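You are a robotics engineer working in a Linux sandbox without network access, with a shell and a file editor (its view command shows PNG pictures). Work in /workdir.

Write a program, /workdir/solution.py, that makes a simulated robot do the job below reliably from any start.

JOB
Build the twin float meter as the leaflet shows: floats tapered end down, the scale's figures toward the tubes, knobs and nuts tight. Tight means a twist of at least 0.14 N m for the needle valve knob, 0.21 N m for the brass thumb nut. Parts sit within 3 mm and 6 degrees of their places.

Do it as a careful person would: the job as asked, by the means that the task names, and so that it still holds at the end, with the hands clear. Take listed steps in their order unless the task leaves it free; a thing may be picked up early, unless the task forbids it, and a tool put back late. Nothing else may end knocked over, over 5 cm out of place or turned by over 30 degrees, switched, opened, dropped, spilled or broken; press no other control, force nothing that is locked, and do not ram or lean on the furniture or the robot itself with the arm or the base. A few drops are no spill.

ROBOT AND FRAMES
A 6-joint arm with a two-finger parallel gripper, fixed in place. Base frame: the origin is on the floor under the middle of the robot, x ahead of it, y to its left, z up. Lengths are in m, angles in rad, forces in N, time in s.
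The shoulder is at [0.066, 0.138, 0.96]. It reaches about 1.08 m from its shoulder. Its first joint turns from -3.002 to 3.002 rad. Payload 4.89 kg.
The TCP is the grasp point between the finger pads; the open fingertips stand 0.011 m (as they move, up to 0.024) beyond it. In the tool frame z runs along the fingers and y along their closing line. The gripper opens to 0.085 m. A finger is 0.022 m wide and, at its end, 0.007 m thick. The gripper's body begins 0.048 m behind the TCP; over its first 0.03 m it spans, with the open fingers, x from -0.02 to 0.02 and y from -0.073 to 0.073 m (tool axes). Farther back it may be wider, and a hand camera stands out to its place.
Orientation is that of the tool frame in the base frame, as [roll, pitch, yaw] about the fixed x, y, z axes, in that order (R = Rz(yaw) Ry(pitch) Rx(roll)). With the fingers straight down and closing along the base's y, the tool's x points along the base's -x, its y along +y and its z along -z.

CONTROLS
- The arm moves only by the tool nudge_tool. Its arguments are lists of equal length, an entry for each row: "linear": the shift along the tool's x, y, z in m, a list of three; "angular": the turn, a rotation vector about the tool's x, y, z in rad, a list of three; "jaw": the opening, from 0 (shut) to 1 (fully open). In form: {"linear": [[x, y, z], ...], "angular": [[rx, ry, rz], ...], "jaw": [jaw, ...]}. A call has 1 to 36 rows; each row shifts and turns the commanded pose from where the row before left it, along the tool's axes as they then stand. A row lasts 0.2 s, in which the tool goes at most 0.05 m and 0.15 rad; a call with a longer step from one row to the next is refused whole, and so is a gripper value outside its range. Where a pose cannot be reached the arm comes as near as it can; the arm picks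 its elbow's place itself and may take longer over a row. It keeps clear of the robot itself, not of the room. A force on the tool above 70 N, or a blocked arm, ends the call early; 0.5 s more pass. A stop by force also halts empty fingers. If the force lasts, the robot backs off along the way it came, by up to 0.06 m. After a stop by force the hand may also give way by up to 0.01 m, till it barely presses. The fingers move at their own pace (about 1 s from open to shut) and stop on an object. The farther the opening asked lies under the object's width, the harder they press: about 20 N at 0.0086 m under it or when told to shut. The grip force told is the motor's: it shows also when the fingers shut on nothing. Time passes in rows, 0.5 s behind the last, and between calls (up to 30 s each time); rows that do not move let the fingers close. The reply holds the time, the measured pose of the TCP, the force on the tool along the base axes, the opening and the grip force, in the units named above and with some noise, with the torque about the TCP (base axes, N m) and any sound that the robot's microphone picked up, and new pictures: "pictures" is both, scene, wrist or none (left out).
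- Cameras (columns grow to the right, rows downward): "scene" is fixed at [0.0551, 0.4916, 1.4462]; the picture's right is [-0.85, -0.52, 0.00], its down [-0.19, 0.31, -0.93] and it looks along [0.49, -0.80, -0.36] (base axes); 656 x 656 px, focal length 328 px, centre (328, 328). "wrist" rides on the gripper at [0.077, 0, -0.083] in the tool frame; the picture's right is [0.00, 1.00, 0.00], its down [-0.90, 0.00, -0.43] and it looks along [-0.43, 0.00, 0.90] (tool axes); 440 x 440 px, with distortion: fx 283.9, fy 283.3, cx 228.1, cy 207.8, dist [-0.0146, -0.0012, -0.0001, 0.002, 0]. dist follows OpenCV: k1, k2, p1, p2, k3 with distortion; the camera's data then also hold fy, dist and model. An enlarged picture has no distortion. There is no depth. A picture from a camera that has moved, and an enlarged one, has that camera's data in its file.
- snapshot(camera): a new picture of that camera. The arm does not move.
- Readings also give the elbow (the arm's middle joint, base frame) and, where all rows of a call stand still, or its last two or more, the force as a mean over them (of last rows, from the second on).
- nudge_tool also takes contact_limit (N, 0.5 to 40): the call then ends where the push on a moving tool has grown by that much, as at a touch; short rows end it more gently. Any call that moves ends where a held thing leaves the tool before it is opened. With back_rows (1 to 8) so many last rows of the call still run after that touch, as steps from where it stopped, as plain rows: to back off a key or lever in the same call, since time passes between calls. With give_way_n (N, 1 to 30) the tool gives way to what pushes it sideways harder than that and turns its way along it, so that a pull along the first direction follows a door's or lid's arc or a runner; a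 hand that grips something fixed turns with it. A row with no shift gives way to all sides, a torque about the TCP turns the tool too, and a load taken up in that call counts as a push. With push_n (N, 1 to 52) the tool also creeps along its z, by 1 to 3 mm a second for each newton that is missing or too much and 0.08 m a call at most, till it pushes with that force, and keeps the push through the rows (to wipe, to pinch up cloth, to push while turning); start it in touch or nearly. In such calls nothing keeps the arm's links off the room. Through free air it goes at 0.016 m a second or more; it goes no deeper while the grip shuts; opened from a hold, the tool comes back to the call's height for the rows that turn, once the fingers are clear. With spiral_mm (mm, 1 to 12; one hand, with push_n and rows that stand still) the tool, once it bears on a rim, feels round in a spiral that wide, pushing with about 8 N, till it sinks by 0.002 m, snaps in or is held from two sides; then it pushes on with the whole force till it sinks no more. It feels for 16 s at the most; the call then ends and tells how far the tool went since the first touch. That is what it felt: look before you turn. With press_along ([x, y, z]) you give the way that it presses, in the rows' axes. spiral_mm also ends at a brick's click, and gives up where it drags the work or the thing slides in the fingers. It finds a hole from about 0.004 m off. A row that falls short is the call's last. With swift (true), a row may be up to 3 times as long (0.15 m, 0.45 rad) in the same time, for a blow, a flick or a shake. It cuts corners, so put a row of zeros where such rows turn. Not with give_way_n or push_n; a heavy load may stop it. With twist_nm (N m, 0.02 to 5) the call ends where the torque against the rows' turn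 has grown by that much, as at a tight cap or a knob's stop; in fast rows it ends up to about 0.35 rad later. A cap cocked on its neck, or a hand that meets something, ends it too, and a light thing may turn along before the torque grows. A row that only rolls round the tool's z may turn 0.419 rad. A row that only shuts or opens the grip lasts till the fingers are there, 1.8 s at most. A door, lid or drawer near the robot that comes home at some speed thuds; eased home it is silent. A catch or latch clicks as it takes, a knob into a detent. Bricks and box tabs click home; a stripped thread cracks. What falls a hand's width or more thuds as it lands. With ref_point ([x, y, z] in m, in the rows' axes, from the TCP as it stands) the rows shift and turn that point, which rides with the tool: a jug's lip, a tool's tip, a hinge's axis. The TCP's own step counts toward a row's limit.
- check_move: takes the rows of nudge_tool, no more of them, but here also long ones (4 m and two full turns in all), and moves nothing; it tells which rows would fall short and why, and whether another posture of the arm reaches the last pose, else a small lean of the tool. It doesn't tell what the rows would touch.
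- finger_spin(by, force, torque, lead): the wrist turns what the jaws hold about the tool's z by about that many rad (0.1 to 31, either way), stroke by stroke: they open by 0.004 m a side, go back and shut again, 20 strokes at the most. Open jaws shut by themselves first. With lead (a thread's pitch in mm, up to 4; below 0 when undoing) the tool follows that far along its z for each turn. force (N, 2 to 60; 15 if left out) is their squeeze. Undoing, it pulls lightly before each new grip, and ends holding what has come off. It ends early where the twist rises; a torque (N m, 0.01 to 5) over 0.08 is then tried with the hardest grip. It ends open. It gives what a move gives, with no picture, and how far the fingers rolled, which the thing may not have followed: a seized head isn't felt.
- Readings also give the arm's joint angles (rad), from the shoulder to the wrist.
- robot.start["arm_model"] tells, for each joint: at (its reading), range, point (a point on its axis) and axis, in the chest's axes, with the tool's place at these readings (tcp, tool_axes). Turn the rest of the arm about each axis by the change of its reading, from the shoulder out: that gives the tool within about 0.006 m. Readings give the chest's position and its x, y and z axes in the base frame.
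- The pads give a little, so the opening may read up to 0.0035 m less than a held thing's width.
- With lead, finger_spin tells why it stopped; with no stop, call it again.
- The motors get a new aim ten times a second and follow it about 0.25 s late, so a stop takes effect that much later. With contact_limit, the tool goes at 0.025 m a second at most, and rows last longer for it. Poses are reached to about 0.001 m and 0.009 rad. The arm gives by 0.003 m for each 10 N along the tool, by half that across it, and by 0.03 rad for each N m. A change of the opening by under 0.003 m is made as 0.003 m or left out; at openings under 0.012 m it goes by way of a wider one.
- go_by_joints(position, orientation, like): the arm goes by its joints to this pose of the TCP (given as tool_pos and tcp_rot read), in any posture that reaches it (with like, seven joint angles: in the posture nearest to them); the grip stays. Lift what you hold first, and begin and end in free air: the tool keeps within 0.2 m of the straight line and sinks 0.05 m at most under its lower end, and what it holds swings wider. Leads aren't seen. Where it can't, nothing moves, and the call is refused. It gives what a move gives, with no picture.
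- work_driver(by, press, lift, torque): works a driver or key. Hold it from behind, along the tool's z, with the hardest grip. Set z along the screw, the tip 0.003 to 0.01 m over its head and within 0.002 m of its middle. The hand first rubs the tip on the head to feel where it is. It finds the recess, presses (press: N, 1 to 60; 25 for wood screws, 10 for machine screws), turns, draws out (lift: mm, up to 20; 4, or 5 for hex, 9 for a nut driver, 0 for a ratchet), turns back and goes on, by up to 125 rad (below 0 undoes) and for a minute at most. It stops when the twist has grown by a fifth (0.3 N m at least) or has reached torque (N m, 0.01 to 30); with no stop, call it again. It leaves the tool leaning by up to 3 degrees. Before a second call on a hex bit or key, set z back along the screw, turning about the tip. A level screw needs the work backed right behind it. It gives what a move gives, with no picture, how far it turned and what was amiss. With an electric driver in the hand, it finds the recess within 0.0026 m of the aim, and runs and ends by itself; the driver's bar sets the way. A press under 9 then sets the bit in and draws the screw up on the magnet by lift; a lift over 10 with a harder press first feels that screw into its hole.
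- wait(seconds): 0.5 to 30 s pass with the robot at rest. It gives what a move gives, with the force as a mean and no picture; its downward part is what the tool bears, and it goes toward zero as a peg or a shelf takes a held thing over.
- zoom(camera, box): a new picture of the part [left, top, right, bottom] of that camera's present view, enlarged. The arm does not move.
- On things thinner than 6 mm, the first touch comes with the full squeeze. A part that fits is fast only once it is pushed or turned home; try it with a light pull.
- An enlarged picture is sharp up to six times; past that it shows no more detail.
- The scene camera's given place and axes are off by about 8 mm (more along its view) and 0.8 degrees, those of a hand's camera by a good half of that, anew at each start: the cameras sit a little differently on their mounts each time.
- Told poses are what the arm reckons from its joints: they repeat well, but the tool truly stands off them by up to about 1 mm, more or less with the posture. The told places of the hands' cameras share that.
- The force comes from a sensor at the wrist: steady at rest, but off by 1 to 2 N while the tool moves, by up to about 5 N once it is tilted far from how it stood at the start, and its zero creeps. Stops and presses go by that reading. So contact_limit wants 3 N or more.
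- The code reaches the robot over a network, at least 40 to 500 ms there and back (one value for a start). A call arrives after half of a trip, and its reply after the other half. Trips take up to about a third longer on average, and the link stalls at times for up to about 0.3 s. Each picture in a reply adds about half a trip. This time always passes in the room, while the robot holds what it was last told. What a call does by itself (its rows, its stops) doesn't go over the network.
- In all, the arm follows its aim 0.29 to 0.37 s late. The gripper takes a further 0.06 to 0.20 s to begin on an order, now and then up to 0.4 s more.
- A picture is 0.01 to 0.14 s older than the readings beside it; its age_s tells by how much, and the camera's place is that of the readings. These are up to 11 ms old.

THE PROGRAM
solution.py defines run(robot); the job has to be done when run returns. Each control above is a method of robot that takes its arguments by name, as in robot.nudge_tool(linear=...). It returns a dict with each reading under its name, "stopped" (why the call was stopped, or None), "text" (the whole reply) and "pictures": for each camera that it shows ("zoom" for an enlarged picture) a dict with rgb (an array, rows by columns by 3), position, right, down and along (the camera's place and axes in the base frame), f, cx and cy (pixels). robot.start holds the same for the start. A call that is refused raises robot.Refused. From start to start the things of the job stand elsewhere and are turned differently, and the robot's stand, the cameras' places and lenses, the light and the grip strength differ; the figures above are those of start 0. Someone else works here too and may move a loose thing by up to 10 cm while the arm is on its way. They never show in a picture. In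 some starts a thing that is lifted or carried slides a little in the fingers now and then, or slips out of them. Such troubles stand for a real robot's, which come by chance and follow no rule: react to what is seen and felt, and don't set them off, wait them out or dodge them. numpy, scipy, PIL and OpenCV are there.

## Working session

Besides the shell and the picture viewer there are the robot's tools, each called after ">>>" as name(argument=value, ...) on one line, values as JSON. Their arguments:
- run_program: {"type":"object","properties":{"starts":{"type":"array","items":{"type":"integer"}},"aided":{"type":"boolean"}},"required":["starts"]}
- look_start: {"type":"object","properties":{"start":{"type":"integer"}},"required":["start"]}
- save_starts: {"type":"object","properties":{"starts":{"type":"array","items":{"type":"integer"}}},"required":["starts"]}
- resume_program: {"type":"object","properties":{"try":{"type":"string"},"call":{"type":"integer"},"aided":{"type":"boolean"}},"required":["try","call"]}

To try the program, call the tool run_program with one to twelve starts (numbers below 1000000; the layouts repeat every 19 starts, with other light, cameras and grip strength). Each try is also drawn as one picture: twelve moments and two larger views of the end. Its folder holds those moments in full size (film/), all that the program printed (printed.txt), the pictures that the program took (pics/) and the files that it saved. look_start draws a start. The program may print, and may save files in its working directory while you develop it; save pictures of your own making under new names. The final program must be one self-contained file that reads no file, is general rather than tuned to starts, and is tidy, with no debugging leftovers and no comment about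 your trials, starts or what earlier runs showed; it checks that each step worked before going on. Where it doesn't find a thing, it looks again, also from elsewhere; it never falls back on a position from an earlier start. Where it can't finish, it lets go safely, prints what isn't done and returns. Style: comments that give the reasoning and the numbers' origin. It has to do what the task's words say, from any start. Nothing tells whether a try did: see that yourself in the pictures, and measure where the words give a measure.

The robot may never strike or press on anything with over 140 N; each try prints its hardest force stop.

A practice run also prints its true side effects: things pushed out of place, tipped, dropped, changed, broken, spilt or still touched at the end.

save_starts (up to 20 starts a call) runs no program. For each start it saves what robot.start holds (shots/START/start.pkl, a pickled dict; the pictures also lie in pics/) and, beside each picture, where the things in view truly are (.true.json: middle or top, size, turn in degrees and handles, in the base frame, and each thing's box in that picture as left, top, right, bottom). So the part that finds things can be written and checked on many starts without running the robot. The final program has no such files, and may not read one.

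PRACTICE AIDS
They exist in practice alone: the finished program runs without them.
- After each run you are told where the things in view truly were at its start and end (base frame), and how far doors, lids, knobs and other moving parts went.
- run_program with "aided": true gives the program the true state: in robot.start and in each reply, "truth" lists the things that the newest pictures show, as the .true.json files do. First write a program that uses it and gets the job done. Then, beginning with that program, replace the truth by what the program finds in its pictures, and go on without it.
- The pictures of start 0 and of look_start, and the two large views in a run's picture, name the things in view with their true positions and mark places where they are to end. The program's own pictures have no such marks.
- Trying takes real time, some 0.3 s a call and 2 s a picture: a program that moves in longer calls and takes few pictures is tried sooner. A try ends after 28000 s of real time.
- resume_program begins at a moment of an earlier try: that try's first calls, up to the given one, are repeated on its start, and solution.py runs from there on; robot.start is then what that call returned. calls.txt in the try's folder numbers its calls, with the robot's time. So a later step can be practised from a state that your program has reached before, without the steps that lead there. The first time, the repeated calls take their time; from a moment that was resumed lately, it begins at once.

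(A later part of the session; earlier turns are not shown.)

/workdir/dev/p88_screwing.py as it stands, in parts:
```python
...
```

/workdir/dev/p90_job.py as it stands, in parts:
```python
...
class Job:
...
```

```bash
        # One picture tells little of depth and tilt, so the pose as gripped counts, unless another fits far better.
        fit = Fit([view], shape, was, (2, 2, 1.5, 1, 1, 0.8, 0.6), (1, 0.2, 8, 60, 40, 20), others, axes=tool.R)
        slid = [Fit([view], shape, was.turned(lean * tool.R[:, 1], tool.p), (4, 3, 2, 2, 1.5, 1, 1, 0.8, 0.6),
                    (0, 0.2, 0, 20, 0, 10), others, 6, tool.R) for lean in (0, -0.12, 0.12, -0.3, 0.3)]
        best = max([fit] + slid, key=lambda f: f.support + 0.1 * (f is fit))
        say("inhand", round(fit.support, 2), fit.points, [round(f.support, 2) for f in slid], best is fit, mm(tool.local(best.pose.p) - world.in_hand.p), np.degrees(turn_vector(best.pose.R @ was.R.T) @ tool.R).round(1), "gap", mm(self.arm.gap))  #D
        keep("inhand", world, views=[view], part=part.name, pose=was, fit=best.pose)  #D
        part.pose, world.in_hand = best.pose, tool.inverse() @ best.pose
        return np.linalg.norm(best.pose(part.kind.hull) - was(part.kind.hull), axis=1).max() < 2.5 * MM

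    def deliver(self, seat):
        """Brings the held part into a seat, and lets go only once it is in."""
        world, arm, part = self.world, self.arm, self.world.held
        for _ in range(5):
            keeps_face = np.array([True, False]) if part.kind.plate else True
            stance = best_stance(world, Grip(part.kind, world.in_hand.inverse()), seat.pose, world.obstacles(), keeps_face)
            if stance.pose is None:
                raise NoWay("there is no room for the hand")
            world.travel(stance.pose.shifted((seat.depth + HOVER) * EZ))
            if not self.look_in_hand():
                continue
            if seat.carrier is world.base:
                before = seat.pose
                view = self.eyes.zoom(world.base.pose((0, -0.01, 0.04)), 0.2)
                keep("base", world, views=[view])  #D
                if not self.finder.fit_base(view):
                    self.finder.find_base()
                if np.linalg.norm(seat.pose.p - before.p) > 3 * MM:
                    continue
            home = self.homing(seat.pose)
            if self.slot_in(home, seat) if part.kind.plate and seat.depth else self.feel_in(home, seat.depth, ROUND_TRIES):
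                if part.kind in THREADS and seat.carrier is world.base:
                    self.start_thread(seat.pose.p)
                part.pose = arm.pose @ world.in_hand
                arm.set_gap(stance.gap)
                world.held = None
                arm.rise(STANDOFF)
                return
        raise Trouble("it doesn't go into its place")

    def homing(self, goal):
        """The tool's pose, nearest to its present one, at which the held part is at a goal."""
        now = self.arm.aim @ self.world.in_hand
        if self.world.held.kind.turned:
            R = turn(swing(now.axis, goal.axis)) @ now.R
        else:
            R = max(goal.R, goal.R @ turn(np.pi * EZ), key=lambda R: np.trace(R @ now.R.T))
        return Pose(goal.p, R) @ self.world.in_hand.inverse()

    def lower(self, height):
        """Lowers the held part till it rests, or the TCP is at a height. After each stop the arm
        starts anew from where it is, so it follows a chamfer."""
        arm = self.arm
        for _ in range(5):
            before = arm.pose.p[2]
            free = arm.line(arm.aim.shifted((height - arm.aim.p[2]) * EZ), 0.002, contact_limit=TOUCH)
            say("  lower", free, mm(arm.pose.p[2] - height), arm.force.round(1), arm.torque.round(2), mm(arm.pose.p - arm.aim.p))  #D
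            if not self.holds(self.world.held):
                raise Trouble("it slipped out of the fingers")
            if free or before - arm.pose.p[2] < 0.7 * MM:
                return

    def feel_in(self, home, depth, tries, beyond=3 * MM):
        """Lowers the part at places round the tool's pose `home`, till it sinks below the rim."""
        for offset in tries:
            self.arm.line(home.shifted(offset + (depth + 4 * MM) * EZ), 0.01, rest=1)
            self.lower(home.p[2] - beyond)
            say("feel", mm(offset), "above", mm(self.arm.pose.p[2] - home.p[2]), "off", mm((self.arm.pose @ self.world.in_hand).p - (home @ self.world.in_hand).p))  #D
            if self.arm.pose.p[2] - home.p[2] < max(depth / 2, 3 * MM):
                return True
            self.arm.rise(home.p[2] + depth + 4 * MM - self.arm.aim.p[2])
        return False

    def slot_in(self, home, seat):
        """Feeds a plate in by one corner, draws that to the slot's end, and rights the plate about it.

        So only the way across the slot has to be found; its walls then turn the plate square.
        """
        arm, slot, dip, inset = self.arm, seat.pose, 6 * MM, 3 * MM
        along, lift = slot.R[:, 0], seat.depth - dip
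        corner = slot((40 * MM, 0, lift))
        tip = 0.11 * slot.R[:, 1]  # this keeps the other corner 2.8 mm above the rim
        tipped = home.shifted(lift * EZ).turned(tip, corner).shifted(-inset * along)
        if not self.feel_in(tipped, dip, [slot.R @ offset for offset in SLOT_TRIES], beyond=0):
            return False
        arm.line(arm.aim.shifted(2.5 * inset * along), 0.001, contact_limit=TOUCH - 1)
        corner = (arm.aim @ tipped.inverse())(corner - inset * along)
        say("slot end", bool(arm.stopped), mm(slot.local(corner)), arm.force.round(1))  #D
        start = arm.aim
        arm.follow([start.turned(-t * tip, corner) for t in np.arange(1, 9) / 8], contact_limit=2 * TOUCH)
        say("righted", bool(arm.stopped), arm.force.round(1), arm.torque.round(2), mm(slot.local((arm.pose @ self.world.in_hand).p)))  #D
        self.lower(home.p[2] - 3 * MM)
        say("slot above", mm(arm.pose.p[2] - home.p[2]))  #D
        if arm.pose.p[2] - home.p[2] < seat.depth / 2:
            return True
        arm.rise(seat.depth)
        return False

    def start_thread(self, centre):
        """A first bit of a turn makes the thread catch, so that the part can't topple when it is let go."""
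        world, arm = self.world, self.arm
        balls, obstacles = swept_balls(round(world.held.kind.width / MM) + 11, round(arm.gap / MM)), world.obstacles()
        poses = (arm.aim.turned(-a * EZ, centre) for a in np.arange(0.08, 0.5, 0.08))
        arm.follow(list(itertools.takewhile(lambda pose: world.clearance(pose, balls, obstacles) > 2 * MM, poses)))
        say("start thread", arm.force.round(1), arm.torque.round(2))  #D

    def recover(self, part):
        """After a trouble, leaves the hand empty and clear. Gives the place where the part was last seen."""
        world, arm = self.world, self.arm
        if world.held is part and self.holds(part):
            arm.rise(STANDOFF)
            for stopover in self.stopovers(part):
                if world.held is part and self.holds(part):
                    with contextlib.suppress(Trouble):
                        self.deliver(stopover)
        if world.held is part:
            part.pose = arm.pose @ world.in_hand
            if self.holds(part):
                self.lower(world.bench_height)
                arm.set_gap(arm.gap + 6 * MM)
            world.held = None
        arm.rise(STANDOFF)
        return np.r_[part.middle[:2], min(part.middle[2], world.floor(part.middle) + part.shape.size / 3)]
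E
cat > dev/p88_screwing.py <<'E'


# ------------------------------------------------------------------ screwing

class Thread:
    """How far (mm) a part goes down from its first touch, at which pitch, and the twist (N m) that is
    tight. `tips` is a height of the fingertips over the bench at which the pads cover it all the way."""

    def __init__(self, travel, pitch, twist, tips):
        self.travel, self.twist, self.tips = travel * MM, twist, tips * MM
        self.turning = 2 * np.pi * travel / pitch


THREADS = {KNOB: Thread(5.9, 0.66, 0.14, 58), NUT: Thread(8, 1.3, 0.21, 171.5)}


class Screwing:
    """Runs a knob or a nut down and tightens it, in strokes as wide as the room beside the rods allows."""
    ROLL = 0.41  # rad a row, just under the arm's limit
    SIDE_STIFFNESS = 5000  # N/m, of the hand across its axis

    def __init__(self, hands, part):
        self.hands, self.world, self.arm, self.part = hands, hands.world, hands.arm, part
        self.thread, self.width = THREADS[part.kind], part.kind.width
        self.gap = self.width + 8 * MM
        self.low, self.high = self.window()
        self.rest_force, self.rest_twist, self.turned = np.zeros(3), 0.0, 0.0

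    def stance(self, roll):
        height = self.world.bench_height + self.thread.tips + fingertip(self.width)
        return self.arm.linkage.rolled(np.r_[self.part.pose.p[:2], height], -EZ, roll)

    def window(self):
        """The widest range of the last joint, up to 2.4 rad, in which the hand keeps 3 mm clear."""
        balls = swept_balls(round(self.gap / MM), round(self.width / MM))
        obstacles, rolls = self.world.obstacles(self.part), np.arange(-2.9, 2.91, 0.04)
        runs = [list(run) for clear, run in itertools.groupby(
            rolls, lambda roll: self.world.clearance(self.stance(roll), balls, obstacles) > 3 * MM) if clear]
        if not runs:
            raise NoWay("there is no room to turn it")
        run = max(runs, key=lambda run: min(run[-1] - run[0], 2.4) - 0.03 * abs(np.mean(run)))
        half = min(run[-1] - run[0], 2.4) / 2
        middle = np.clip(0, run[0] + half, run[-1] - half)
        return middle - half, middle + half

    def rolling(self, by, stride, gap):
        count = int(abs(by) / stride) + 1
        return [(STILL, by / count * EZ, gap)] * count

    def regrip(self, back):
        """Rows that open, go back and shut. They also yield to the side force of the last grip:
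        the base is loose, and about 10 N would drag it."""
        side = (self.arm.force - self.rest_force) * [1, 1, 0]
        centring = (np.linalg.norm(side) > 1.5) * 0.6 * side / self.SIDE_STIFFNESS @ self.arm.aim.R
        return ([(STILL, STILL, self.gap), (centring, STILL, self.gap)] + self.rolling(-back, self.ROLL, self.gap)
                + [(STILL, STILL, self.gap), (STILL, STILL, 0)])

    def twist(self):
        """The twist on the part after a stroke, while the fingers still hold it."""
        say("stroke", round(self.turned / 2 / np.pi, 2), (self.arm.stopped or "")[:70], self.arm.force.round(1), self.arm.torque.round(2), mm(self.arm.gap), self.arm.reply["grip_force"], round(self.arm.linkage.roll(self.arm.pose), 2), mm(self.arm.pose.p - self.part.pose.p), heard(self.arm))  #D
        if not self.hands.holds(self.part):
            self.arm.set_gap(max(self.gap, self.arm.gap + 4 * MM))
            raise Trouble("it isn't between the fingers")
        return self.arm.torque[2] - self.rest_twist

    def run_down(self, turning):
        """Quick strokes, as many to a call as fit, up to a total turning. False if the twist rises first."""
        sweep, most = self.high - self.low, 1
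        while self.turned < turning:
            rows = self.regrip(sweep) + self.rolling(sweep, self.ROLL, 0) + [(STILL, STILL, 0)] * 2
            again = [(STILL, spin, gap) for _, spin, gap in rows]
            count = min(most, int((turning - self.turned) / sweep) + 1)
            if not self.arm.send(rows + again * (count - 1)):
                raise Trouble(f"a stroke was stopped: {self.arm.stopped}")
            self.turned, most = self.turned + count * sweep, self.arm.ROWS // len(rows)
            if self.twist() > self.thread.twist / 2:
                return False
        return True

    def has_caught(self):
        """A light pull tells whether the thread holds."""
        held = self.arm.aim
        self.arm.line(held.shifted(3 * MM * EZ), 0.001, contact_limit=TOUCH - 1)
        caught = self.arm.pose.p[2] - held.p[2] < 2 * MM
        say("pull", caught, bool(self.arm.stopped), mm(self.arm.pose.p - held.p), self.arm.force.round(1))  #D
        self.arm.line(held, 0.002)
        return caught

    def wring(self):
        """A slow stroke that stops at half as much again as the twist asked for. True if it got tight."""
        self.arm.send(self.regrip(self.arm.linkage.roll(self.arm.aim) - self.low))
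        free = self.arm.send(self.rolling(self.high - self.low, 0.08, 0) + [(STILL, STILL, 0)] * 2,
                             twist_nm=1.5 * self.thread.twist)
        self.turned += self.arm.linkage.roll(self.arm.pose) - self.low
        return self.twist() > 1.2 * self.thread.twist or not free

    def run(self):
        world, arm, thread = self.world, self.arm, self.thread
        world.travel(self.stance(self.high).shifted(STANDOFF * EZ), self.gap)
        if not self.hands.finder.fit_base(self.hands.eyes.zoom(world.base.pose((0, -0.01, 0.04)), 0.2)):
            self.hands.finder.find_base()
            world.travel(self.stance(self.high).shifted(STANDOFF * EZ), self.gap)
        say("window", round(self.low, 2), round(self.high, 2))  #D
        arm.follow([self.stance(self.high).shifted(STANDOFF * EZ)], rest=0)
        if not arm.line(self.stance(self.high), 0.005, contact_limit=TOUCH + 1):
            raise Trouble("the fingers met something on the way down")
        self.rest_force, self.rest_twist = arm.force, arm.torque[2]
        if self.run_down(np.pi) and not self.has_caught():
            world.held, world.in_hand = self.part, arm.pose.inverse() @ self.part.pose
            raise Trouble("its thread didn't catch")
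        self.run_down(thread.turning - 1.5 * np.pi)  #FULL
        tight = 0
        while tight < 2 and self.turned < 1.5 * thread.turning:
            tight = tight + 1 if self.wring() else 0
        arm.set_gap(self.gap)
        arm.rise(STANDOFF)
        if tight < 2:
            raise Trouble("it doesn't get tight")
E
cat > dev/p90_job.py <<'E'


# ------------------------------------------------------------------- the job

class Step:
    """A part's place on the base (mm): the height of its foot when it is let go, how far below the
    rim that is, and how much farther it then drops or is screwed down."""

    def __init__(self, kind, x, y, z, depth, drop=0):
        self.kind, self.release, self.depth = kind, at_mm(x, y, z), depth
        self.end = self.release.shifted(-(THREADS[kind].travel if kind in THREADS else drop * MM) * EZ)


# In the leaflet's order; the wide tube is on the left. The heights were felt out with the parts.
STEPS = ([Step(KNOB, s * PORT_X, PORT_Y, 46.7, 2.6) for s in (-1, 1)]
         + [Step(kind, s * SOCKET_X, TUBE_LINE, *heights)
            for kinds, heights in (((WIDE_BUSH, NARROW_BUSH), (32, 8)), ((WIDE_TUBE, NARROW_TUBE), (40, 10)),
                                   ((WIDE_FLOAT, NARROW_FLOAT), (132, 8, 92)), ((WIDE_STOP, NARROW_STOP), (132, 8)))
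            for s, kind in zip((-1, 1), kinds)]
         + [Step(SCALE, 0, BACK_SLOT, 24, 16), Step(GUARD, 0, FRONT_SLOT, 24, 16), Step(HEAD, 0, TUBE_LINE, 152, 32)]
         + [Step(NUT, s * ROD_X, TUBE_LINE, 175.9, 8) for s in (-1, 1)])


class Job:
    ROUNDS = 12  # moves and new attempts for one part

    def __init__(self, robot):
        self.world = World(robot)
        self.world.parts = [Part(step.kind) for step in STEPS]
        self.finder = Finder(self.world)
        self.hands = Hands(self.world, self.finder)
        self.done = 0

    def mount(self, part, pose):
        part.on_base = pose
        self.world.move_base(self.world.base.pose)

    def check(self, part, step):
        """Whether the part is seen at its end place, from where the hand is."""
        end = self.world.base.pose @ step.end
        view = self.finder.eyes.zoom(end(part.shape.middle), part.shape.size + 0.03)
        finding = self.finder.shows_mounted([view], part, end)
        say("check", show(finding, self.world.base.pose), mm(finding.pose.p - end.p))  #D
        keep("check", self.world, views=[view], part=part.name, pose=end)  #D
        return True

    def fit_part(self, step):
        world, seat = self.world, Seat([step.kind], step.release, self.world.base, step.depth)
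        part = min((p for p in world.parts if p.kind is step.kind and p.on_base is None),
                   key=lambda p: np.inf if p.pose is None else np.linalg.norm(p.middle - seat.pose.p))
        last_seen, complaint = None, "it took too many moves"
        for _ in range(self.ROUNDS):
            if part.pose is None and not self.finder.find(part, last_seen):
                raise Trouble("it wasn't found")
            try:
                if self.hands.advance(part, seat):
                    if step.kind in THREADS:
                        self.mount(part, step.release)
                        Screwing(self.hands, part).run()
                    self.mount(part, step.end)
                    if self.check(part, step):
                        return
                    raise Trouble("it isn't seen in its place")
                last_seen = part.middle
            except Trouble as trouble:
                complaint = str(trouble)
                print(f"{part.name}: {complaint}")
                say("TROUBLE", complaint, heard(world.arm))  #D
                part.on_base = None
                last_seen = self.hands.recover(part)
            part.pose = None
        raise Trouble(complaint)

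    def run(self):
        self.finder.find_fixtures()
        report(self)  #D
        for step in STEPS:
            say("=====", step.kind.name)  #D
            self.fit_part(step)
            self.done += 1


def run(robot):
    robot = Spy(robot)  #D
    job = Job(robot)
    try:
        job.run()
    except (Trouble, robot.Refused) as trouble:
        print(f"Stopped: {trouble}.")
        print("Not done: " + ", ".join(step.kind.name for step in STEPS[job.done:]))
    job.world.arm.rise(0.08)
    finale(job)  #D
E
cat > dev/x_dbg.py <<'E'
import pickle, traceback, time
SPY=[None]
def say(*a):
    with open('log.txt','a') as f: print(f'{SPY[0].clock:6.0f} {SPY[0].n:4d}' if SPY[0] else '',*a,file=f)
def mm(v): return np.round(np.asarray(v)/MM,1).tolist()
def heard(arm): return [l for l in arm.reply['text'].split('\n') if 'heard' in l]
def show(f,bench): return f"{f.kind.name} q{f.quality:.2f} c{f.cover:.2f} s{f.spill:.2f} e{f.support:.2f} n{f.points} at {np.round(bench.local(f.middle)/MM).tolist()} tilt {np.degrees(angle(f.pose.axis,EZ)):.0f}"
def _pk(x): return ('pose',x.p,x.R) if isinstance(x,Pose) else x
def keep(tag,world,views=(),**k):
    d=dict(tag=tag,n=SPY[0].n,tool=_pk(world.arm.pose),gap=world.arm.gap,held=world.held and world.held.name,in_hand=_pk(world.in_hand),
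      things=[(t.name,'tube' if t.shape is TUBE_TRAY else '',_pk(t.pose),getattr(t,'on_base',None) is not None) for t in [world.base]+world.things+world.parts if t.pose is not None],
      views=[(v.number,_pk(v.told),v.f,v.centre,_pk(v.tool),v.gap) for v in views],mount=views and (_pk(views[0].mount.error),views[0].mount.gain),**{a:_pk(b) for a,b in k.items()})
    with open('events.pkl','ab') as f: pickle.dump(d,f)
class Spy:
    def __init__(s,robot):
        s.r=robot;s.start=robot.start;s.Refused=robot.Refused;s.T={};s.upd(robot.start);s.n=0;s.clock=0;SPY[0]=s
    def upd(s,r):
        for t in r.get('truth',[]) or []:
            for k in list(s.T):
                if k[0]==t['name'] and (np.linalg.norm(np.subtract(k[1],t['centre']))<0.02 or not any(w in k[0] for w in('knob','nut'))): del s.T[k]
            s.T[(t['name'],tuple(t['centre']))]=t
        s.last=r.get('truth') or []
    def __getattr__(s,n):
        def call(**k):
            r=getattr(s.r,n)(**k);s.n+=1;s.clock=r.get('clock') or s.clock
            if 'truth' in r: s.upd(r)
            h=[l for l in r['text'].split('\n') if 'heard' in l]
            if h: say('HEARD',h)
            if r.get('stopped') and 'contact_limit' not in k and 'twist_nm' not in k: say('STOPPED',r['stopped'])
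            return r
        return call
_zoom=Eyes.zoom
def zoom(self,target,span):
    v=_zoom(self,target,span);v.number=SPY[0].n;v.tool=self.arm.pose;v.gap=self.arm.gap;return v
Eyes.zoom=zoom
_sort=Finder.sort_out
def sort_out(self,views):
    keep('survey',self.world,views=views,bench=self.bench,outline=self.outline);_sort(self,views)
Finder.sort_out=sort_out
def report(job):
    T=list(SPY[0].T.values())
    for p in [job.world.base]+job.world.things+job.world.parts:
        if p.pose is None: say('MISSING',p.name);continue
        c=[t for t in T if p.name in t['name']]
        if c:
            t=min(c,key=lambda t:np.linalg.norm(t['centre']-p.middle));e=(p.middle-t['centre'])[:2 if not isinstance(p,Part) else 3]
            tl=np.degrees(angle(p.pose.axis,EZ))
            say('found',p.name,mm(e),round(tl),t['tilt'],'WRONG' if np.linalg.norm(e)>0.003 or abs(tl-t['tilt'])>9 else '')
def finale(job):
    w=job.world;say('DONE',job.done,'cpu',round(time.process_time()))
    if w.base.pose is not None and w.held is None:
        try:
            for az in (0.5,-0.5): v=job.finder.eyes.look(w.base.pose([0,0,0.1]),0.25,job.finder.front+az,0.9,0.4);keep('final',w,views=[v])
        except Trouble as e: say(e)
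        for t in SPY[0].last: say('end',t['name'],mm(w.base.pose.local(t['centre'])),t['foot_top_z'],t['tilt'])
_run=run
def run(robot):
    try: _run(robot)
    except Exception: say(traceback.format_exc());print(traceback.format_exc()[-600:])
E
cat > dev/build.py <<'E'
# build.py final | build.py [extras]
import sys,glob,re
src=''.join(open(p).read() for p in sorted(glob.glob('/workdir/dev/p[0-9][0-9]_*.py')))
if sys.argv[1:]==['final']:
    src=''.join(l for l in src.splitlines(True) if not l.rstrip().endswith('#D')).replace('  #FULL','')
else: src+=''.join('\n\n'+open(e).read() for e in ['/workdir/dev/x_dbg.py']+sys.argv[1:])
open('/workdir/solution.py','w').write(src)
compile(src,'solution.py','exec');print(len(src.splitlines()),'lines')
E
cat > dev/lib.py <<'E'
import glob,pickle,sys,time
for _p in sorted(glob.glob('/workdir/dev/p[0-9][0-9]_*.py')): exec(compile(open(_p).read(),_p,'exec'))
exec(open('/workdir/dev/x_dbg.py').read())
exec(open('/workdir/dev/data.py').read())
KINDS={s.kind.name:s.kind for s in STEPS}
def say(*a): print(*a)
def keep(*a,**k): pass
E
python3 dev/build.py
cat > dev/u3.py <<'E'
import sys;__name__='x';exec(open('dev/t15.py').read())
class R: pass
def fullworld(s):
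    w0,V,T,P,vs=mkworld(s);r=R();r.start=pickle.load(open(f'shots/{s}/start.pkl','rb'))
    w=World(r);w.base.pose=P;w.things=[t for t in w0.things if not isinstance(t,Part)];w.parts=[t for t in w0.things if isinstance(t,Part)]
    for t in T:
        if t['name'] in KINDS and not KINDS[t['name']].plate:
            k=KINDS[t['name']];pose=level_pose([*t['centre'][:2],t['foot_top_z'][0]],np.radians(t['yaw']))
            if t['tilt']>3:
                f=recognise(w,Evidence(t['views'],[]),k,np.array(t['centre']));pose=f.pose
            w.parts.append(Part(k,pose))
    f=Finder(w);f.bench=P;f.outline=P([(-.53,-.249,0),(.53,-.249,0),(.53,.37,0),(-.53,.37,0)])[:,:2].astype(np.float32)
    tray=[t for t in w.things if t.shape is FRAME_TRAY][0]
    w.holders=[Seat([SCALE, GUARD], at_mm(0, y, TRAY_FLOOR), tray, 16) for y in (SCALE_HOLDER, GUARD_HOLDER)]
    return w,f,Hands(w,f)
if __name__=='x' and sys.argv[0].endswith('u3.py'):
  for s in map(int,sys.argv[1:]):
    w,f,h=fullworld(s);line=f'{s} spot {mm(f.bench.local(f.free_spot(None)))}'
    for st in STEPS:
        seat=Seat([st.kind],st.release,w.base,st.depth);part=min((p for p in w.parts if p.kind is st.kind and p.on_base is None),key=lambda p:np.linalg.norm(p.middle-seat.pose.p))
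        t0=time.time();m=plan_move(w,part,seat.pose,6)
        if m.take is None:
            ms=[plan_move(w,part,g.pose) for g in h.stopovers(part)[:2]];line+=f' | {st.kind.name} STAGE {[round(m.cost,1) for m in ms]} t{time.time()-t0:.1f}'
        else: line+=f' | {m.cost:.1f} L{np.degrees(angle(m.grip.tool.axis,-EZ)):.0f} b{m.grip.bearing*1000:.0f}'+(f' t{time.time()-t0:.1f}' if time.time()-t0>2 else '')
        part.on_base=st.release;w.move_base(w.base.pose)
        if st.kind in THREADS: sc=Screwing(h,part);line+=f' W{sc.low:.2f}:{sc.high:.2f}'
        part.on_base=st.end;w.move_base(w.base.pose)
    print(line,flush=True)
E
export OMP_NUM_THREADS=1; (python3 dev/u3.py 0 1 2 3 4 5 6 7 9 > /tmp/a.txt 2>&1 &  python3 dev/u3.py 10 11 12 13 14 15 16 17 18 > /tmp/b.txt 2>&1; wait); cat /tmp/a.txt /tmp/b.txt
```

```text
2286 lines
0 spot [-0.0, -160.0, 0.0] | 0.0 L0 b8 W0.02:0.58 | 0.0 L0 b8 W-0.86:-0.30 | 2.9 L10 b7 | 2.6 L10 b7 | 0.2 L0 b20 | 0.2 L0 b20 | 0.4 L0 b10 | 1.1 L0 b8 | 0.8 L0 b8 | 1.2 L0 b8 | 0.4 L10 b18 | 0.4 L10 b18 | 0.5 L0 b9 | 0.6 L0 b7 W-1.20:1.20 | 1.1 L10 b7 W-1.20:1.20
1 spot [-40.0, -160.0, 0.0] | 0.1 L0 b8 W0.18:0.74 | 0.1 L0 b8 W-0.70:-0.14 | 2.4 L10 b7 | 2.8 L10 b7 | 0.2 L0 b20 | 0.2 L0 b20 | 0.4 L0 b10 | 0.4 L0 b10 | 0.7 L0 b8 | 0.9 L0 b8 | 0.4 L10 b18 | 0.4 L10 b18 | 0.4 L0 b9 | 0.8 L20 b7 W-1.20:1.20 | 0.9 L0 b7 W-1.20:1.20
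2 spot [20.0, -160.0, 0.0] | 0.1 L0 b8 W0.10:0.66 | 2.9 L50 b10 W-0.82:-0.26 | 2.9 L10 b7 | 2.6 L10 b7 | 0.2 L0 b20 | 0.2 L0 b20 | 0.4 L0 b10 | 1.1 L0 b8 | 0.9 L0 b8 | 0.5 L0 b8 | 0.4 L10 b18 | 0.4 L10 b18 | 0.4 L0 b9 | 0.3 L0 b7 W-1.20:1.20 | 1.2 L20 b7 W-1.20:1.20
3 spot [60.0, -160.0, 0.0] | 1.5 L40 b9 W0.10:0.66 | 0.1 L0 b8 W-0.82:-0.26 | 2.6 L10 b7 | 2.5 L10 b7 | 0.2 L0 b20 | 0.2 L0 b20 | 0.4 L0 b10 | 0.4 L0 b10 | 0.8 L0 b6 | 4.2 L40 b7 | 0.4 L10 b18 | 0.4 L10 b18 | 0.5 L0 b9 | 0.3 L0 b7 W-1.20:1.20 | 0.3 L0 b7 W-1.20:1.20
4 spot [40.0, -160.0, 0.0] | 0.0 L0 b8 W0.22:0.82 | 0.2 L0 b8 W-0.62:-0.06 | 2.3 L10 b7 | 2.6 L10 b7 | 0.2 L0 b20 | 0.2 L0 b20 | 0.4 L0 b10 | 0.8 L10 b8 | 0.8 L0 b8 | narrow float stop STAGE [inf, np.float64(2.0)] t15.0 | 0.4 L10 b18 | 0.4 L10 b18 | 1.9 L0 b6 | 0.5 L0 b7 W-1.20:1.20 | 0.2 L0 b7 W-1.20:1.20
5 spot [-0.0, -160.0, 0.0] | 0.2 L0 b8 W0.30:0.86 | 0.1 L0 b8 W-0.62:-0.06 | 2.4 L10 b7 | 2.6 L10 b7 | 0.2 L0 b20 | 0.2 L0 b20 | 0.4 L0 b10 | 0.4 L0 b10 | 0.5 L0 b8 | 0.5 L0 b8 | 0.4 L10 b18 | 0.4 L10 b18 | 0.5 L0 b9 | 1.1 L10 b7 W-1.20:1.20 | 0.8 L10 b7 W-1.20:1.20
6 spot [-0.0, -160.0, 0.0] | 0.2 L0 b8 W0.10:0.66 | 0.0 L0 b8 W-0.78:-0.22 | 2.8 L10 b7 | 2.6 L10 b7 | 0.2 L0 b20 | 0.2 L0 b20 | 0.4 L0 b10 | 0.4 L0 b10 | 1.6 L20 b8 | 0.6 L0 b8 | 1.0 L0 b18 | 0.4 L10 b18 | 0.5 L0 b9 | 0.3 L0 b7 W-1.20:1.20 | 1.1 L10 b7 W-1.20:1.20
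7 spot [-0.0, -160.0, 0.0] | 1.7 L30 b8 W0.02:0.58 | 0.1 L0 b8 W-0.90:-0.30 | 2.4 L10 b7 | 2.8 L10 b7 | 0.2 L0 b20 | 0.2 L0 b20 | 0.4 L0 b10 | 0.8 L0 b8 | 0.8 L0 b8 | 0.5 L0 b8 | 0.4 L10 b18 | 0.4 L10 b18 | 0.4 L0 b9 | 1.1 L0 b6 W-1.20:1.20 | 1.4 L10 b6 W-1.20:1.20
9 spot [-20.0, -160.0, 0.0] | 0.1 L0 b8 W0.18:0.74 | 0.1 L0 b8 W-0.70:-0.14 | 2.3 L10 b7 | 3.0 L10 b7 | 0.2 L0 b20 | 0.2 L0 b20 | 0.7 L0 b8 | 0.4 L0 b10 | 0.5 L0 b8 | 0.5 L0 b8 | 0.4 L10 b18 | 0.4 L10 b18 | 0.5 L0 b9 | 0.5 L0 b7 W-1.20:1.20 | 1.1 L10 b7 W-1.20:1.20
10 spot [-40.0, -160.0, 0.0] | 0.1 L0 b8 W0.10:0.66 | 0.1 L0 b8 W-0.78:-0.22 | 2.4 L10 b7 | 2.6 L10 b7 | 0.2 L0 b20 | 0.2 L0 b20 | 0.4 L0 b10 | narrow float STAGE [np.float64(5.9), np.float64(2.7)] t1.4 | 0.5 L0 b8 | 0.6 L0 b8 | 0.4 L10 b18 | 0.4 L10 b18 | 0.5 L0 b9 | 1.7 L10 b6 W-1.20:1.20 | 0.2 L0 b7 W-1.20:1.20
11 spot [-40.0, -160.0, 0.0] | 0.0 L0 b8 W-1.50:-0.90 | 0.2 L0 b8 W-0.86:-0.30 | 2.5 L10 b7 | 2.6 L10 b7 | 0.2 L0 b20 | 0.2 L0 b20 | 0.4 L0 b10 | narrow float STAGE [np.float64(5.9), np.float64(2.7)] t2.1 | 0.8 L0 b8 | 1.1 L0 b8 | 0.4 L10 b18 | 0.4 L10 b18 | 0.5 L0 b9 | 1.2 L10 b7 W-1.20:1.20 | 0.6 L0 b7 W-1.20:1.20
12 spot [-40.0, -160.0, 0.0] | 0.1 L0 b8 W0.22:0.78 | 3.0 L50 b10 W-0.66:-0.10 | 2.8 L10 b7 | 2.5 L10 b7 | 0.2 L10 b26 | 0.3 L10 b26 | 0.4 L0 b10 | 0.4 L0 b10 | 0.6 L0 b8 | 1.1 L10 b6 | 0.4 L10 b18 | 0.4 L10 b18 | 0.4 L0 b9 | 1.2 L0 b6 W-1.20:1.20 | 1.1 L20 b7 W-1.20:1.20
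13 spot [40.0, -160.0, 0.0] | 0.1 L0 b8 W0.10:0.66 | 0.0 L0 b8 W-0.78:-0.22 | 2.3 L10 b7 | 2.6 L10 b7 | 0.2 L0 b20 | 0.2 L0 b20 | 0.5 L0 b8 | 0.5 L0 b8 | 1.3 L0 b6 | 0.8 L0 b8 | 0.4 L10 b18 | 0.4 L10 b18 | 0.6 L0 b9 | 1.1 L0 b7 W-1.20:1.20 | 1.5 L0 b7 W-1.20:1.20
14 spot [-40.0, -160.0, 0.0] | 0.2 L0 b8 W0.26:0.82 | 0.0 L0 b8 W0.86:1.46 | 2.3 L10 b7 | 3.6 L10 b7 | 0.2 L0 b20 | 0.2 L0 b20 | 0.4 L0 b10 | 0.4 L0 b10 | 0.9 L0 b6 | 0.5 L0 b8 | 0.4 L10 b18 | 0.4 L10 b18 | 0.5 L0 b9 | 0.9 L10 b7 W-1.20:1.20 | 1.5 L0 b6 W-1.20:1.20
15 spot [-0.0, -160.0, 0.0] | 0.0 L0 b8 W0.10:0.66 | 0.1 L0 b8 W-0.78:-0.22 | 2.3 L10 b7 | 3.0 L10 b7 | 0.2 L0 b20 | 0.2 L0 b20 | 0.6 L0 b8 | 0.4 L0 b10 | 0.8 L0 b8 | 0.9 L0 b8 | 0.4 L10 b18 | 0.4 L10 b18 | 0.4 L0 b9 | 0.5 L0 b7 W-1.20:1.20 | 1.3 L0 b6 W-1.20:1.20
16 spot [60.0, -160.0, 0.0] | 0.0 L0 b8 W0.10:0.66 | 0.0 L0 b8 W-0.82:-0.26 | 2.3 L10 b7 | 2.6 L10 b7 | 0.2 L0 b20 | 0.2 L0 b20 | 0.5 L0 b10 | 0.6 L0 b10 | 0.5 L0 b8 | 0.9 L0 b6 | 0.4 L10 b18 | 0.4 L10 b18 | 0.5 L0 b9 | 0.6 L0 b7 W-1.20:1.20 | 0.3 L0 b7 W-1.20:1.20
17 spot [-60.0, -160.0, 0.0] | 0.0 L0 b8 W0.26:0.82 | 0.0 L0 b8 W-0.62:-0.06 | 2.5 L10 b7 | 3.0 L10 b7 | 0.2 L0 b20 | 0.2 L0 b20 | 0.6 L0 b8 | 0.4 L0 b10 | 1.0 L0 b6 | 0.9 L0 b8 | 0.4 L10 b18 | 0.4 L10 b18 | 0.5 L0 b9 | 0.6 L0 b7 W-1.20:1.20 | 0.2 L0 b7 W-1.20:1.20
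18 spot [-0.0, -160.0, 0.0] | 0.1 L0 b8 W0.02:0.58 | 0.1 L0 b8 W-0.86:-0.30 | 2.4 L10 b7 | 2.5 L10 b7 | 0.2 L0 b20 | 0.2 L0 b20 | 0.4 L0 b10 | 0.4 L0 b10 | 0.5 L0 b8 | 0.5 L0 b8 | 0.4 L10 b18 | 0.4 L10 b18 | 0.5 L0 b9 | 0.9 L0 b7 W-1.20:1.20 | 1.5 L0 b6 W-1.20:1.20
```

```bash
cd /workdir; cat > dev/x_short.py <<'E'
Screwing.run=lambda self: None
Job.mount0=Job.mount
for _s in STEPS:
    if _s.kind in THREADS: _s.end=_s.release
E
python3 dev/build.py dev/x_short.py
```

```text
2292 lines
```

>>> run_program(starts=[0,3,10,13], aided=true)

```text
start 0: the program ran to its end; ended at 884 s after 480 calls; force stops 0; side effects: none; picture: runs/013_start0/film.png
truly, at the start (base frame, m): wide tube bush middle [0.824, -0.324, 0.753], turned -43.0 degrees; wide sight tube middle [0.701, -0.156, 0.794], turned 0.0 degrees; wide float middle [0.672, -0.248, 0.755], turned 132.0 degrees; wide float stop middle [0.75, -0.393, 0.754], turned -154.0 degrees; narrow tube bush middle [0.682, -0.331, 0.753], turned -125.0 degrees; narrow sight tube middle [0.771, -0.345, 0.794], turned -135.0 degrees; narrow float stop middle [0.589, -0.301, 0.75], turned -111.0 degrees; scale plate middle [0.489, -0.708, 0.796], turned -134.0 degrees; splash guard middle [0.449, -0.669, 0.796], turned -134.0 degrees; head block middle [0.362, -0.606, 0.752], turned -36.0 degrees; needle valve knob middle [0.362, -0.686, 0.759], turned -112.0 degrees; brass thumb nut middle [0.541, -0.615, 0.751], turned 137.0 degrees; needle valve knob middle [0.457, -0.547, 0.759], turned 48.0 degrees; brass thumb nut middle [0.286, -0.666, 0.752], turned 123.0 degrees
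truly, at the end (base frame, m): wide tube bush middle [0.619, -0.468, 0.781], turned -98.0 degrees; wide sight tube middle [0.619, -0.468, 0.83], turned -98.0 degrees; wide float middle [0.619, -0.468, 0.791], turned 53.0 degrees; wide float stop middle [0.619, -0.468, 0.882], turned 142.0 degrees; narrow tube bush middle [0.587, -0.499, 0.781], turned 120.0 degrees; narrow sight tube middle [0.588, -0.499, 0.83], turned 136.0 degrees; narrow float middle [0.588, -0.499, 0.791], turned 18.0 degrees; narrow float stop middle [0.587, -0.499, 0.882], turned 81.0 degrees; scale plate middle [0.621, -0.502, 0.816], turned -135.0 degrees; splash guard middle [0.584, -0.465, 0.816], turned 45.0 degrees; head block middle [0.603, -0.483, 0.9], turned -135.0 degrees; needle valve knob middle [0.541, -0.47, 0.802], turned -100.0 degrees; brass thumb nut middle [0.641, -0.445, 0.923], turned 139.0 degrees; needle valve knob middle [0.589, -0.422, 0.802], turned 35.0 degrees; brass thumb nut middle [0.565, -0.521, 0.923], turned 93.0 degrees; tube parts tray middle [0.74, -0.257, 0.748], turned -135.0 degrees
brass thumb nut: it isn't where it was seen

start 3: the program ran to its end; ended at 1464 s after 848 calls; force stops 0; side effects: none; picture: runs/013_start3/film.png
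truly, at the start (base frame, m): wide tube bush middle [0.622, -0.236, 0.753], turned 88.0 degrees; wide sight tube middle [0.702, -0.258, 0.79], turned -50.0 degrees; wide float middle [0.678, -0.152, 0.755], turned 65.0 degrees; wide float stop middle [0.513, -0.104, 0.754], turned 45.0 degrees; narrow tube bush middle [0.596, -0.106, 0.753], turned 84.0 degrees; narrow sight tube middle [0.677, -0.199, 0.794], turned -138.0 degrees; narrow float middle [0.851, -0.132, 0.751], turned 41.0 degrees; narrow float stop middle [0.826, -0.1, 0.75], turned -36.0 degrees; scale plate middle [0.39, -0.555, 0.796], turned -135.0 degrees; splash guard middle [0.35, -0.516, 0.796], turned -135.0 degrees; head block middle [0.303, -0.47, 0.752], turned -135.0 degrees; needle valve knob middle [0.468, -0.532, 0.749], turned 53.0 degrees; brass thumb nut middle [0.146, -0.434, 0.748], turned -15.0 degrees; needle valve knob middle [0.294, -0.591, 0.759], turned -47.0 degrees; brass thumb nut middle [0.409, -0.474, 0.751], turned 71.0 degrees; tube parts tray middle [0.65, -0.11, 0.748], turned -138.0 degrees
truly, at the end (base frame, m): wide tube bush middle [0.548, -0.326, 0.781], turned -19.0 degrees; wide sight tube middle [0.548, -0.326, 0.83], turned -138.0 degrees; wide float middle [0.548, -0.326, 0.791], turned -3.0 degrees; wide float stop middle [0.548, -0.326, 0.882], turned -106.0 degrees; narrow tube bush middle [0.516, -0.356, 0.781], turned 18.0 degrees; narrow sight tube middle [0.517, -0.357, 0.83], turned 123.0 degrees; narrow float middle [0.517, -0.357, 0.791], turned -13.0 degrees; narrow float stop middle [0.516, -0.358, 0.882], turned -123.0 degrees; scale plate middle [0.55, -0.36, 0.816], turned -135.0 degrees; splash guard middle [0.513, -0.323, 0.816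], turned -135.0 degrees; head block middle [0.532, -0.341, 0.9], turned -135.0 degrees; needle valve knob middle [0.519, -0.28, 0.802], turned 29.0 degrees; brass thumb nut middle [0.494, -0.379, 0.923], turned -51.0 degrees; needle valve knob middle [0.471, -0.328, 0.802], turned 38.0 degrees; brass thumb nut middle [0.57, -0.303, 0.923], turned 134.0 degrees; float meter base middle [0.526, -0.335, 0.832], turned -135.0 degrees
wide float stop: it slipped out of the fingers
scale plate: it slipped out of the fingers
splash guard: it doesn't go into its place

start 10: the program ran to its end; ended at 930 s after 518 calls; force stops 0; side effects: none; picture: runs/013_start10/film.png
truly, at the start (base frame, m): wide tube bush middle [0.65, -0.091, 0.753], turned -177.0 degrees; wide sight tube middle [0.762, -0.269, 0.794], turned -171.0 degrees; wide float middle [0.692, -0.148, 0.755], turned -137.0 degrees; wide float stop middle [0.928, -0.202, 0.75], turned 120.0 degrees; narrow tube bush middle [0.769, -0.189, 0.753], turned -151.0 degrees; narrow sight tube middle [0.792, -0.227, 0.794], turned -128.0 degrees; narrow float middle [0.618, -0.152, 0.75], turned 65.0 degrees; narrow float stop middle [0.809, -0.075, 0.754], turned -59.0 degrees; scale plate middle [0.455, -0.65, 0.796], turned -139.0 degrees; splash guard middle [0.418, -0.607, 0.796], turned -139.0 degrees; head block middle [0.342, -0.549, 0.752], turned 164.0 degrees; brass thumb nut middle [0.388, -0.429, 0.751], turned 104.0 degrees; float meter base middle [0.598, -0.407, 0.832], turned -135.0 degrees; tube parts tray middle [0.75, -0.144, 0.748], turned -128.0 degrees; float meter leaflet middle [0.839, -0.497, 0.873], turned -141.0 degrees; frame parts tray middle [0.386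, -0.571, 0.75], turned -139.0 degrees
truly, at the end (base frame, m): wide tube bush middle [0.618, -0.396, 0.781], turned -149.0 degrees; wide sight tube middle [0.619, -0.396, 0.83], turned 61.0 degrees; wide float middle [0.619, -0.397, 0.791], turned 132.0 degrees; wide float stop middle [0.618, -0.396, 0.882], turned 28.0 degrees; narrow tube bush middle [0.587, -0.427, 0.781], turned 115.0 degrees; narrow sight tube middle [0.587, -0.427, 0.83], turned -65.0 degrees; narrow float middle [0.587, -0.428, 0.791], turned -33.0 degrees; narrow float stop middle [0.587, -0.427, 0.882], turned 145.0 degrees; scale plate middle [0.621, -0.431, 0.816], turned -135.0 degrees; splash guard middle [0.418, -0.607, 0.796], turned -139.0 degrees; head block middle [0.342, -0.549, 0.752], turned 164.0 degrees; needle valve knob middle [0.542, -0.398, 0.802], turned 70.0 degrees; brass thumb nut middle [0.255, -0.471, 0.748], turned -135.0 degrees; needle valve knob middle [0.59, -0.35, 0.802], turned 35.0 degrees; brass thumb nut middle [0.388, -0.429, 0.751], turned 104.0 degrees; float meter base middle [0.597, -0.406, 0.832], turned -135.0 degrees
narrow float: the fingers shut to 0 mm
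Stopped: it wasn't found.
Not done: splash guard, head block, brass thumb nut, brass thumb nut

start 13: the program ran to its end; ended at 1268 s after 666 calls; force stops 1, the hardest at 75 N; side effects: none; picture: runs/013_start13/film.png
truly, at the start (base frame, m): wide tube bush middle [0.749, -0.28, 0.753], turned 145.0 degrees; wide sight tube middle [0.797, -0.187, 0.794], turned 0.0 degrees; wide float middle [0.867, -0.156, 0.755], turned -4.0 degrees; wide float stop middle [0.741, -0.375, 0.754], turned 110.0 degrees; narrow tube bush middle [0.95, -0.209, 0.749], turned 42.0 degrees; narrow sight tube middle [0.788, -0.313, 0.794], turned -147.0 degrees; narrow float stop middle [0.652, -0.222, 0.754], turned 137.0 degrees; scale plate middle [0.496, -0.688, 0.796], turned -135.0 degrees; splash guard middle [0.456, -0.648, 0.796], turned -135.0 degrees; head block middle [0.437, -0.586, 0.752], turned -160.0 degrees; needle valve knob middle [0.217, -0.58, 0.755], turned -22.0 degrees; brass thumb nut middle [0.434, -0.759, 0.751], turned 23.0 degrees; needle valve knob middle [0.358, -0.486, 0.755], turned -52.0 degrees; brass thumb nut middle [0.558, -0.616, 0.751], turned 113.0 degrees; frame parts tray middle [0.422, -0.614, 0.75], turned -135.0 degrees; float meter base middle [0.633, -0.442, 0.832], turned -135.0 degrees
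truly, at the end (base frame, m): wide tube bush middle [0.654, -0.432, 0.781], turned 101.0 degrees; wide sight tube middle [0.655, -0.432, 0.83], turned 44.0 degrees; wide float middle [0.655, -0.431, 0.791], turned -112.0 degrees; wide float stop middle [0.655, -0.432, 0.882], turned 20.0 degrees; narrow tube bush middle [0.622, -0.463, 0.781], turned -62.0 degrees; narrow sight tube middle [0.622, -0.463, 0.83], turned 119.0 degrees; narrow float middle [0.622, -0.462, 0.791], turned 86.0 degrees; narrow float stop middle [0.622, -0.463, 0.882], turned -18.0 degrees; scale plate middle [0.656, -0.466, 0.816], turned -135.0 degrees; splash guard middle [0.62, -0.43, 0.816], turned 45.0 degrees; head block middle [0.638, -0.447, 0.9], turned 45.0 degrees; needle valve knob middle [0.577, -0.434, 0.802], turned 21.0 degrees; brass thumb nut middle [0.6, -0.486, 0.923], turned -8.0 degrees; needle valve knob middle [0.625, -0.386, 0.802], turned -61.0 degrees; brass thumb nut middle [0.676, -0.409, 0.923], turned -179.0 degrees; tube parts tray middle [0.776, -0.221, 0.748], turned -147.0 degrees
splash guard: the arm was stopped on its way: stopped in row 12: the force on the tool passed its limit at 75 N (the readings are from after the stop); the commanded pose is now the measured one
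head block: it isn't where it was seen
brass thumb nut: it isn't where it was seen
brass thumb nut: it isn't where it was seen
```

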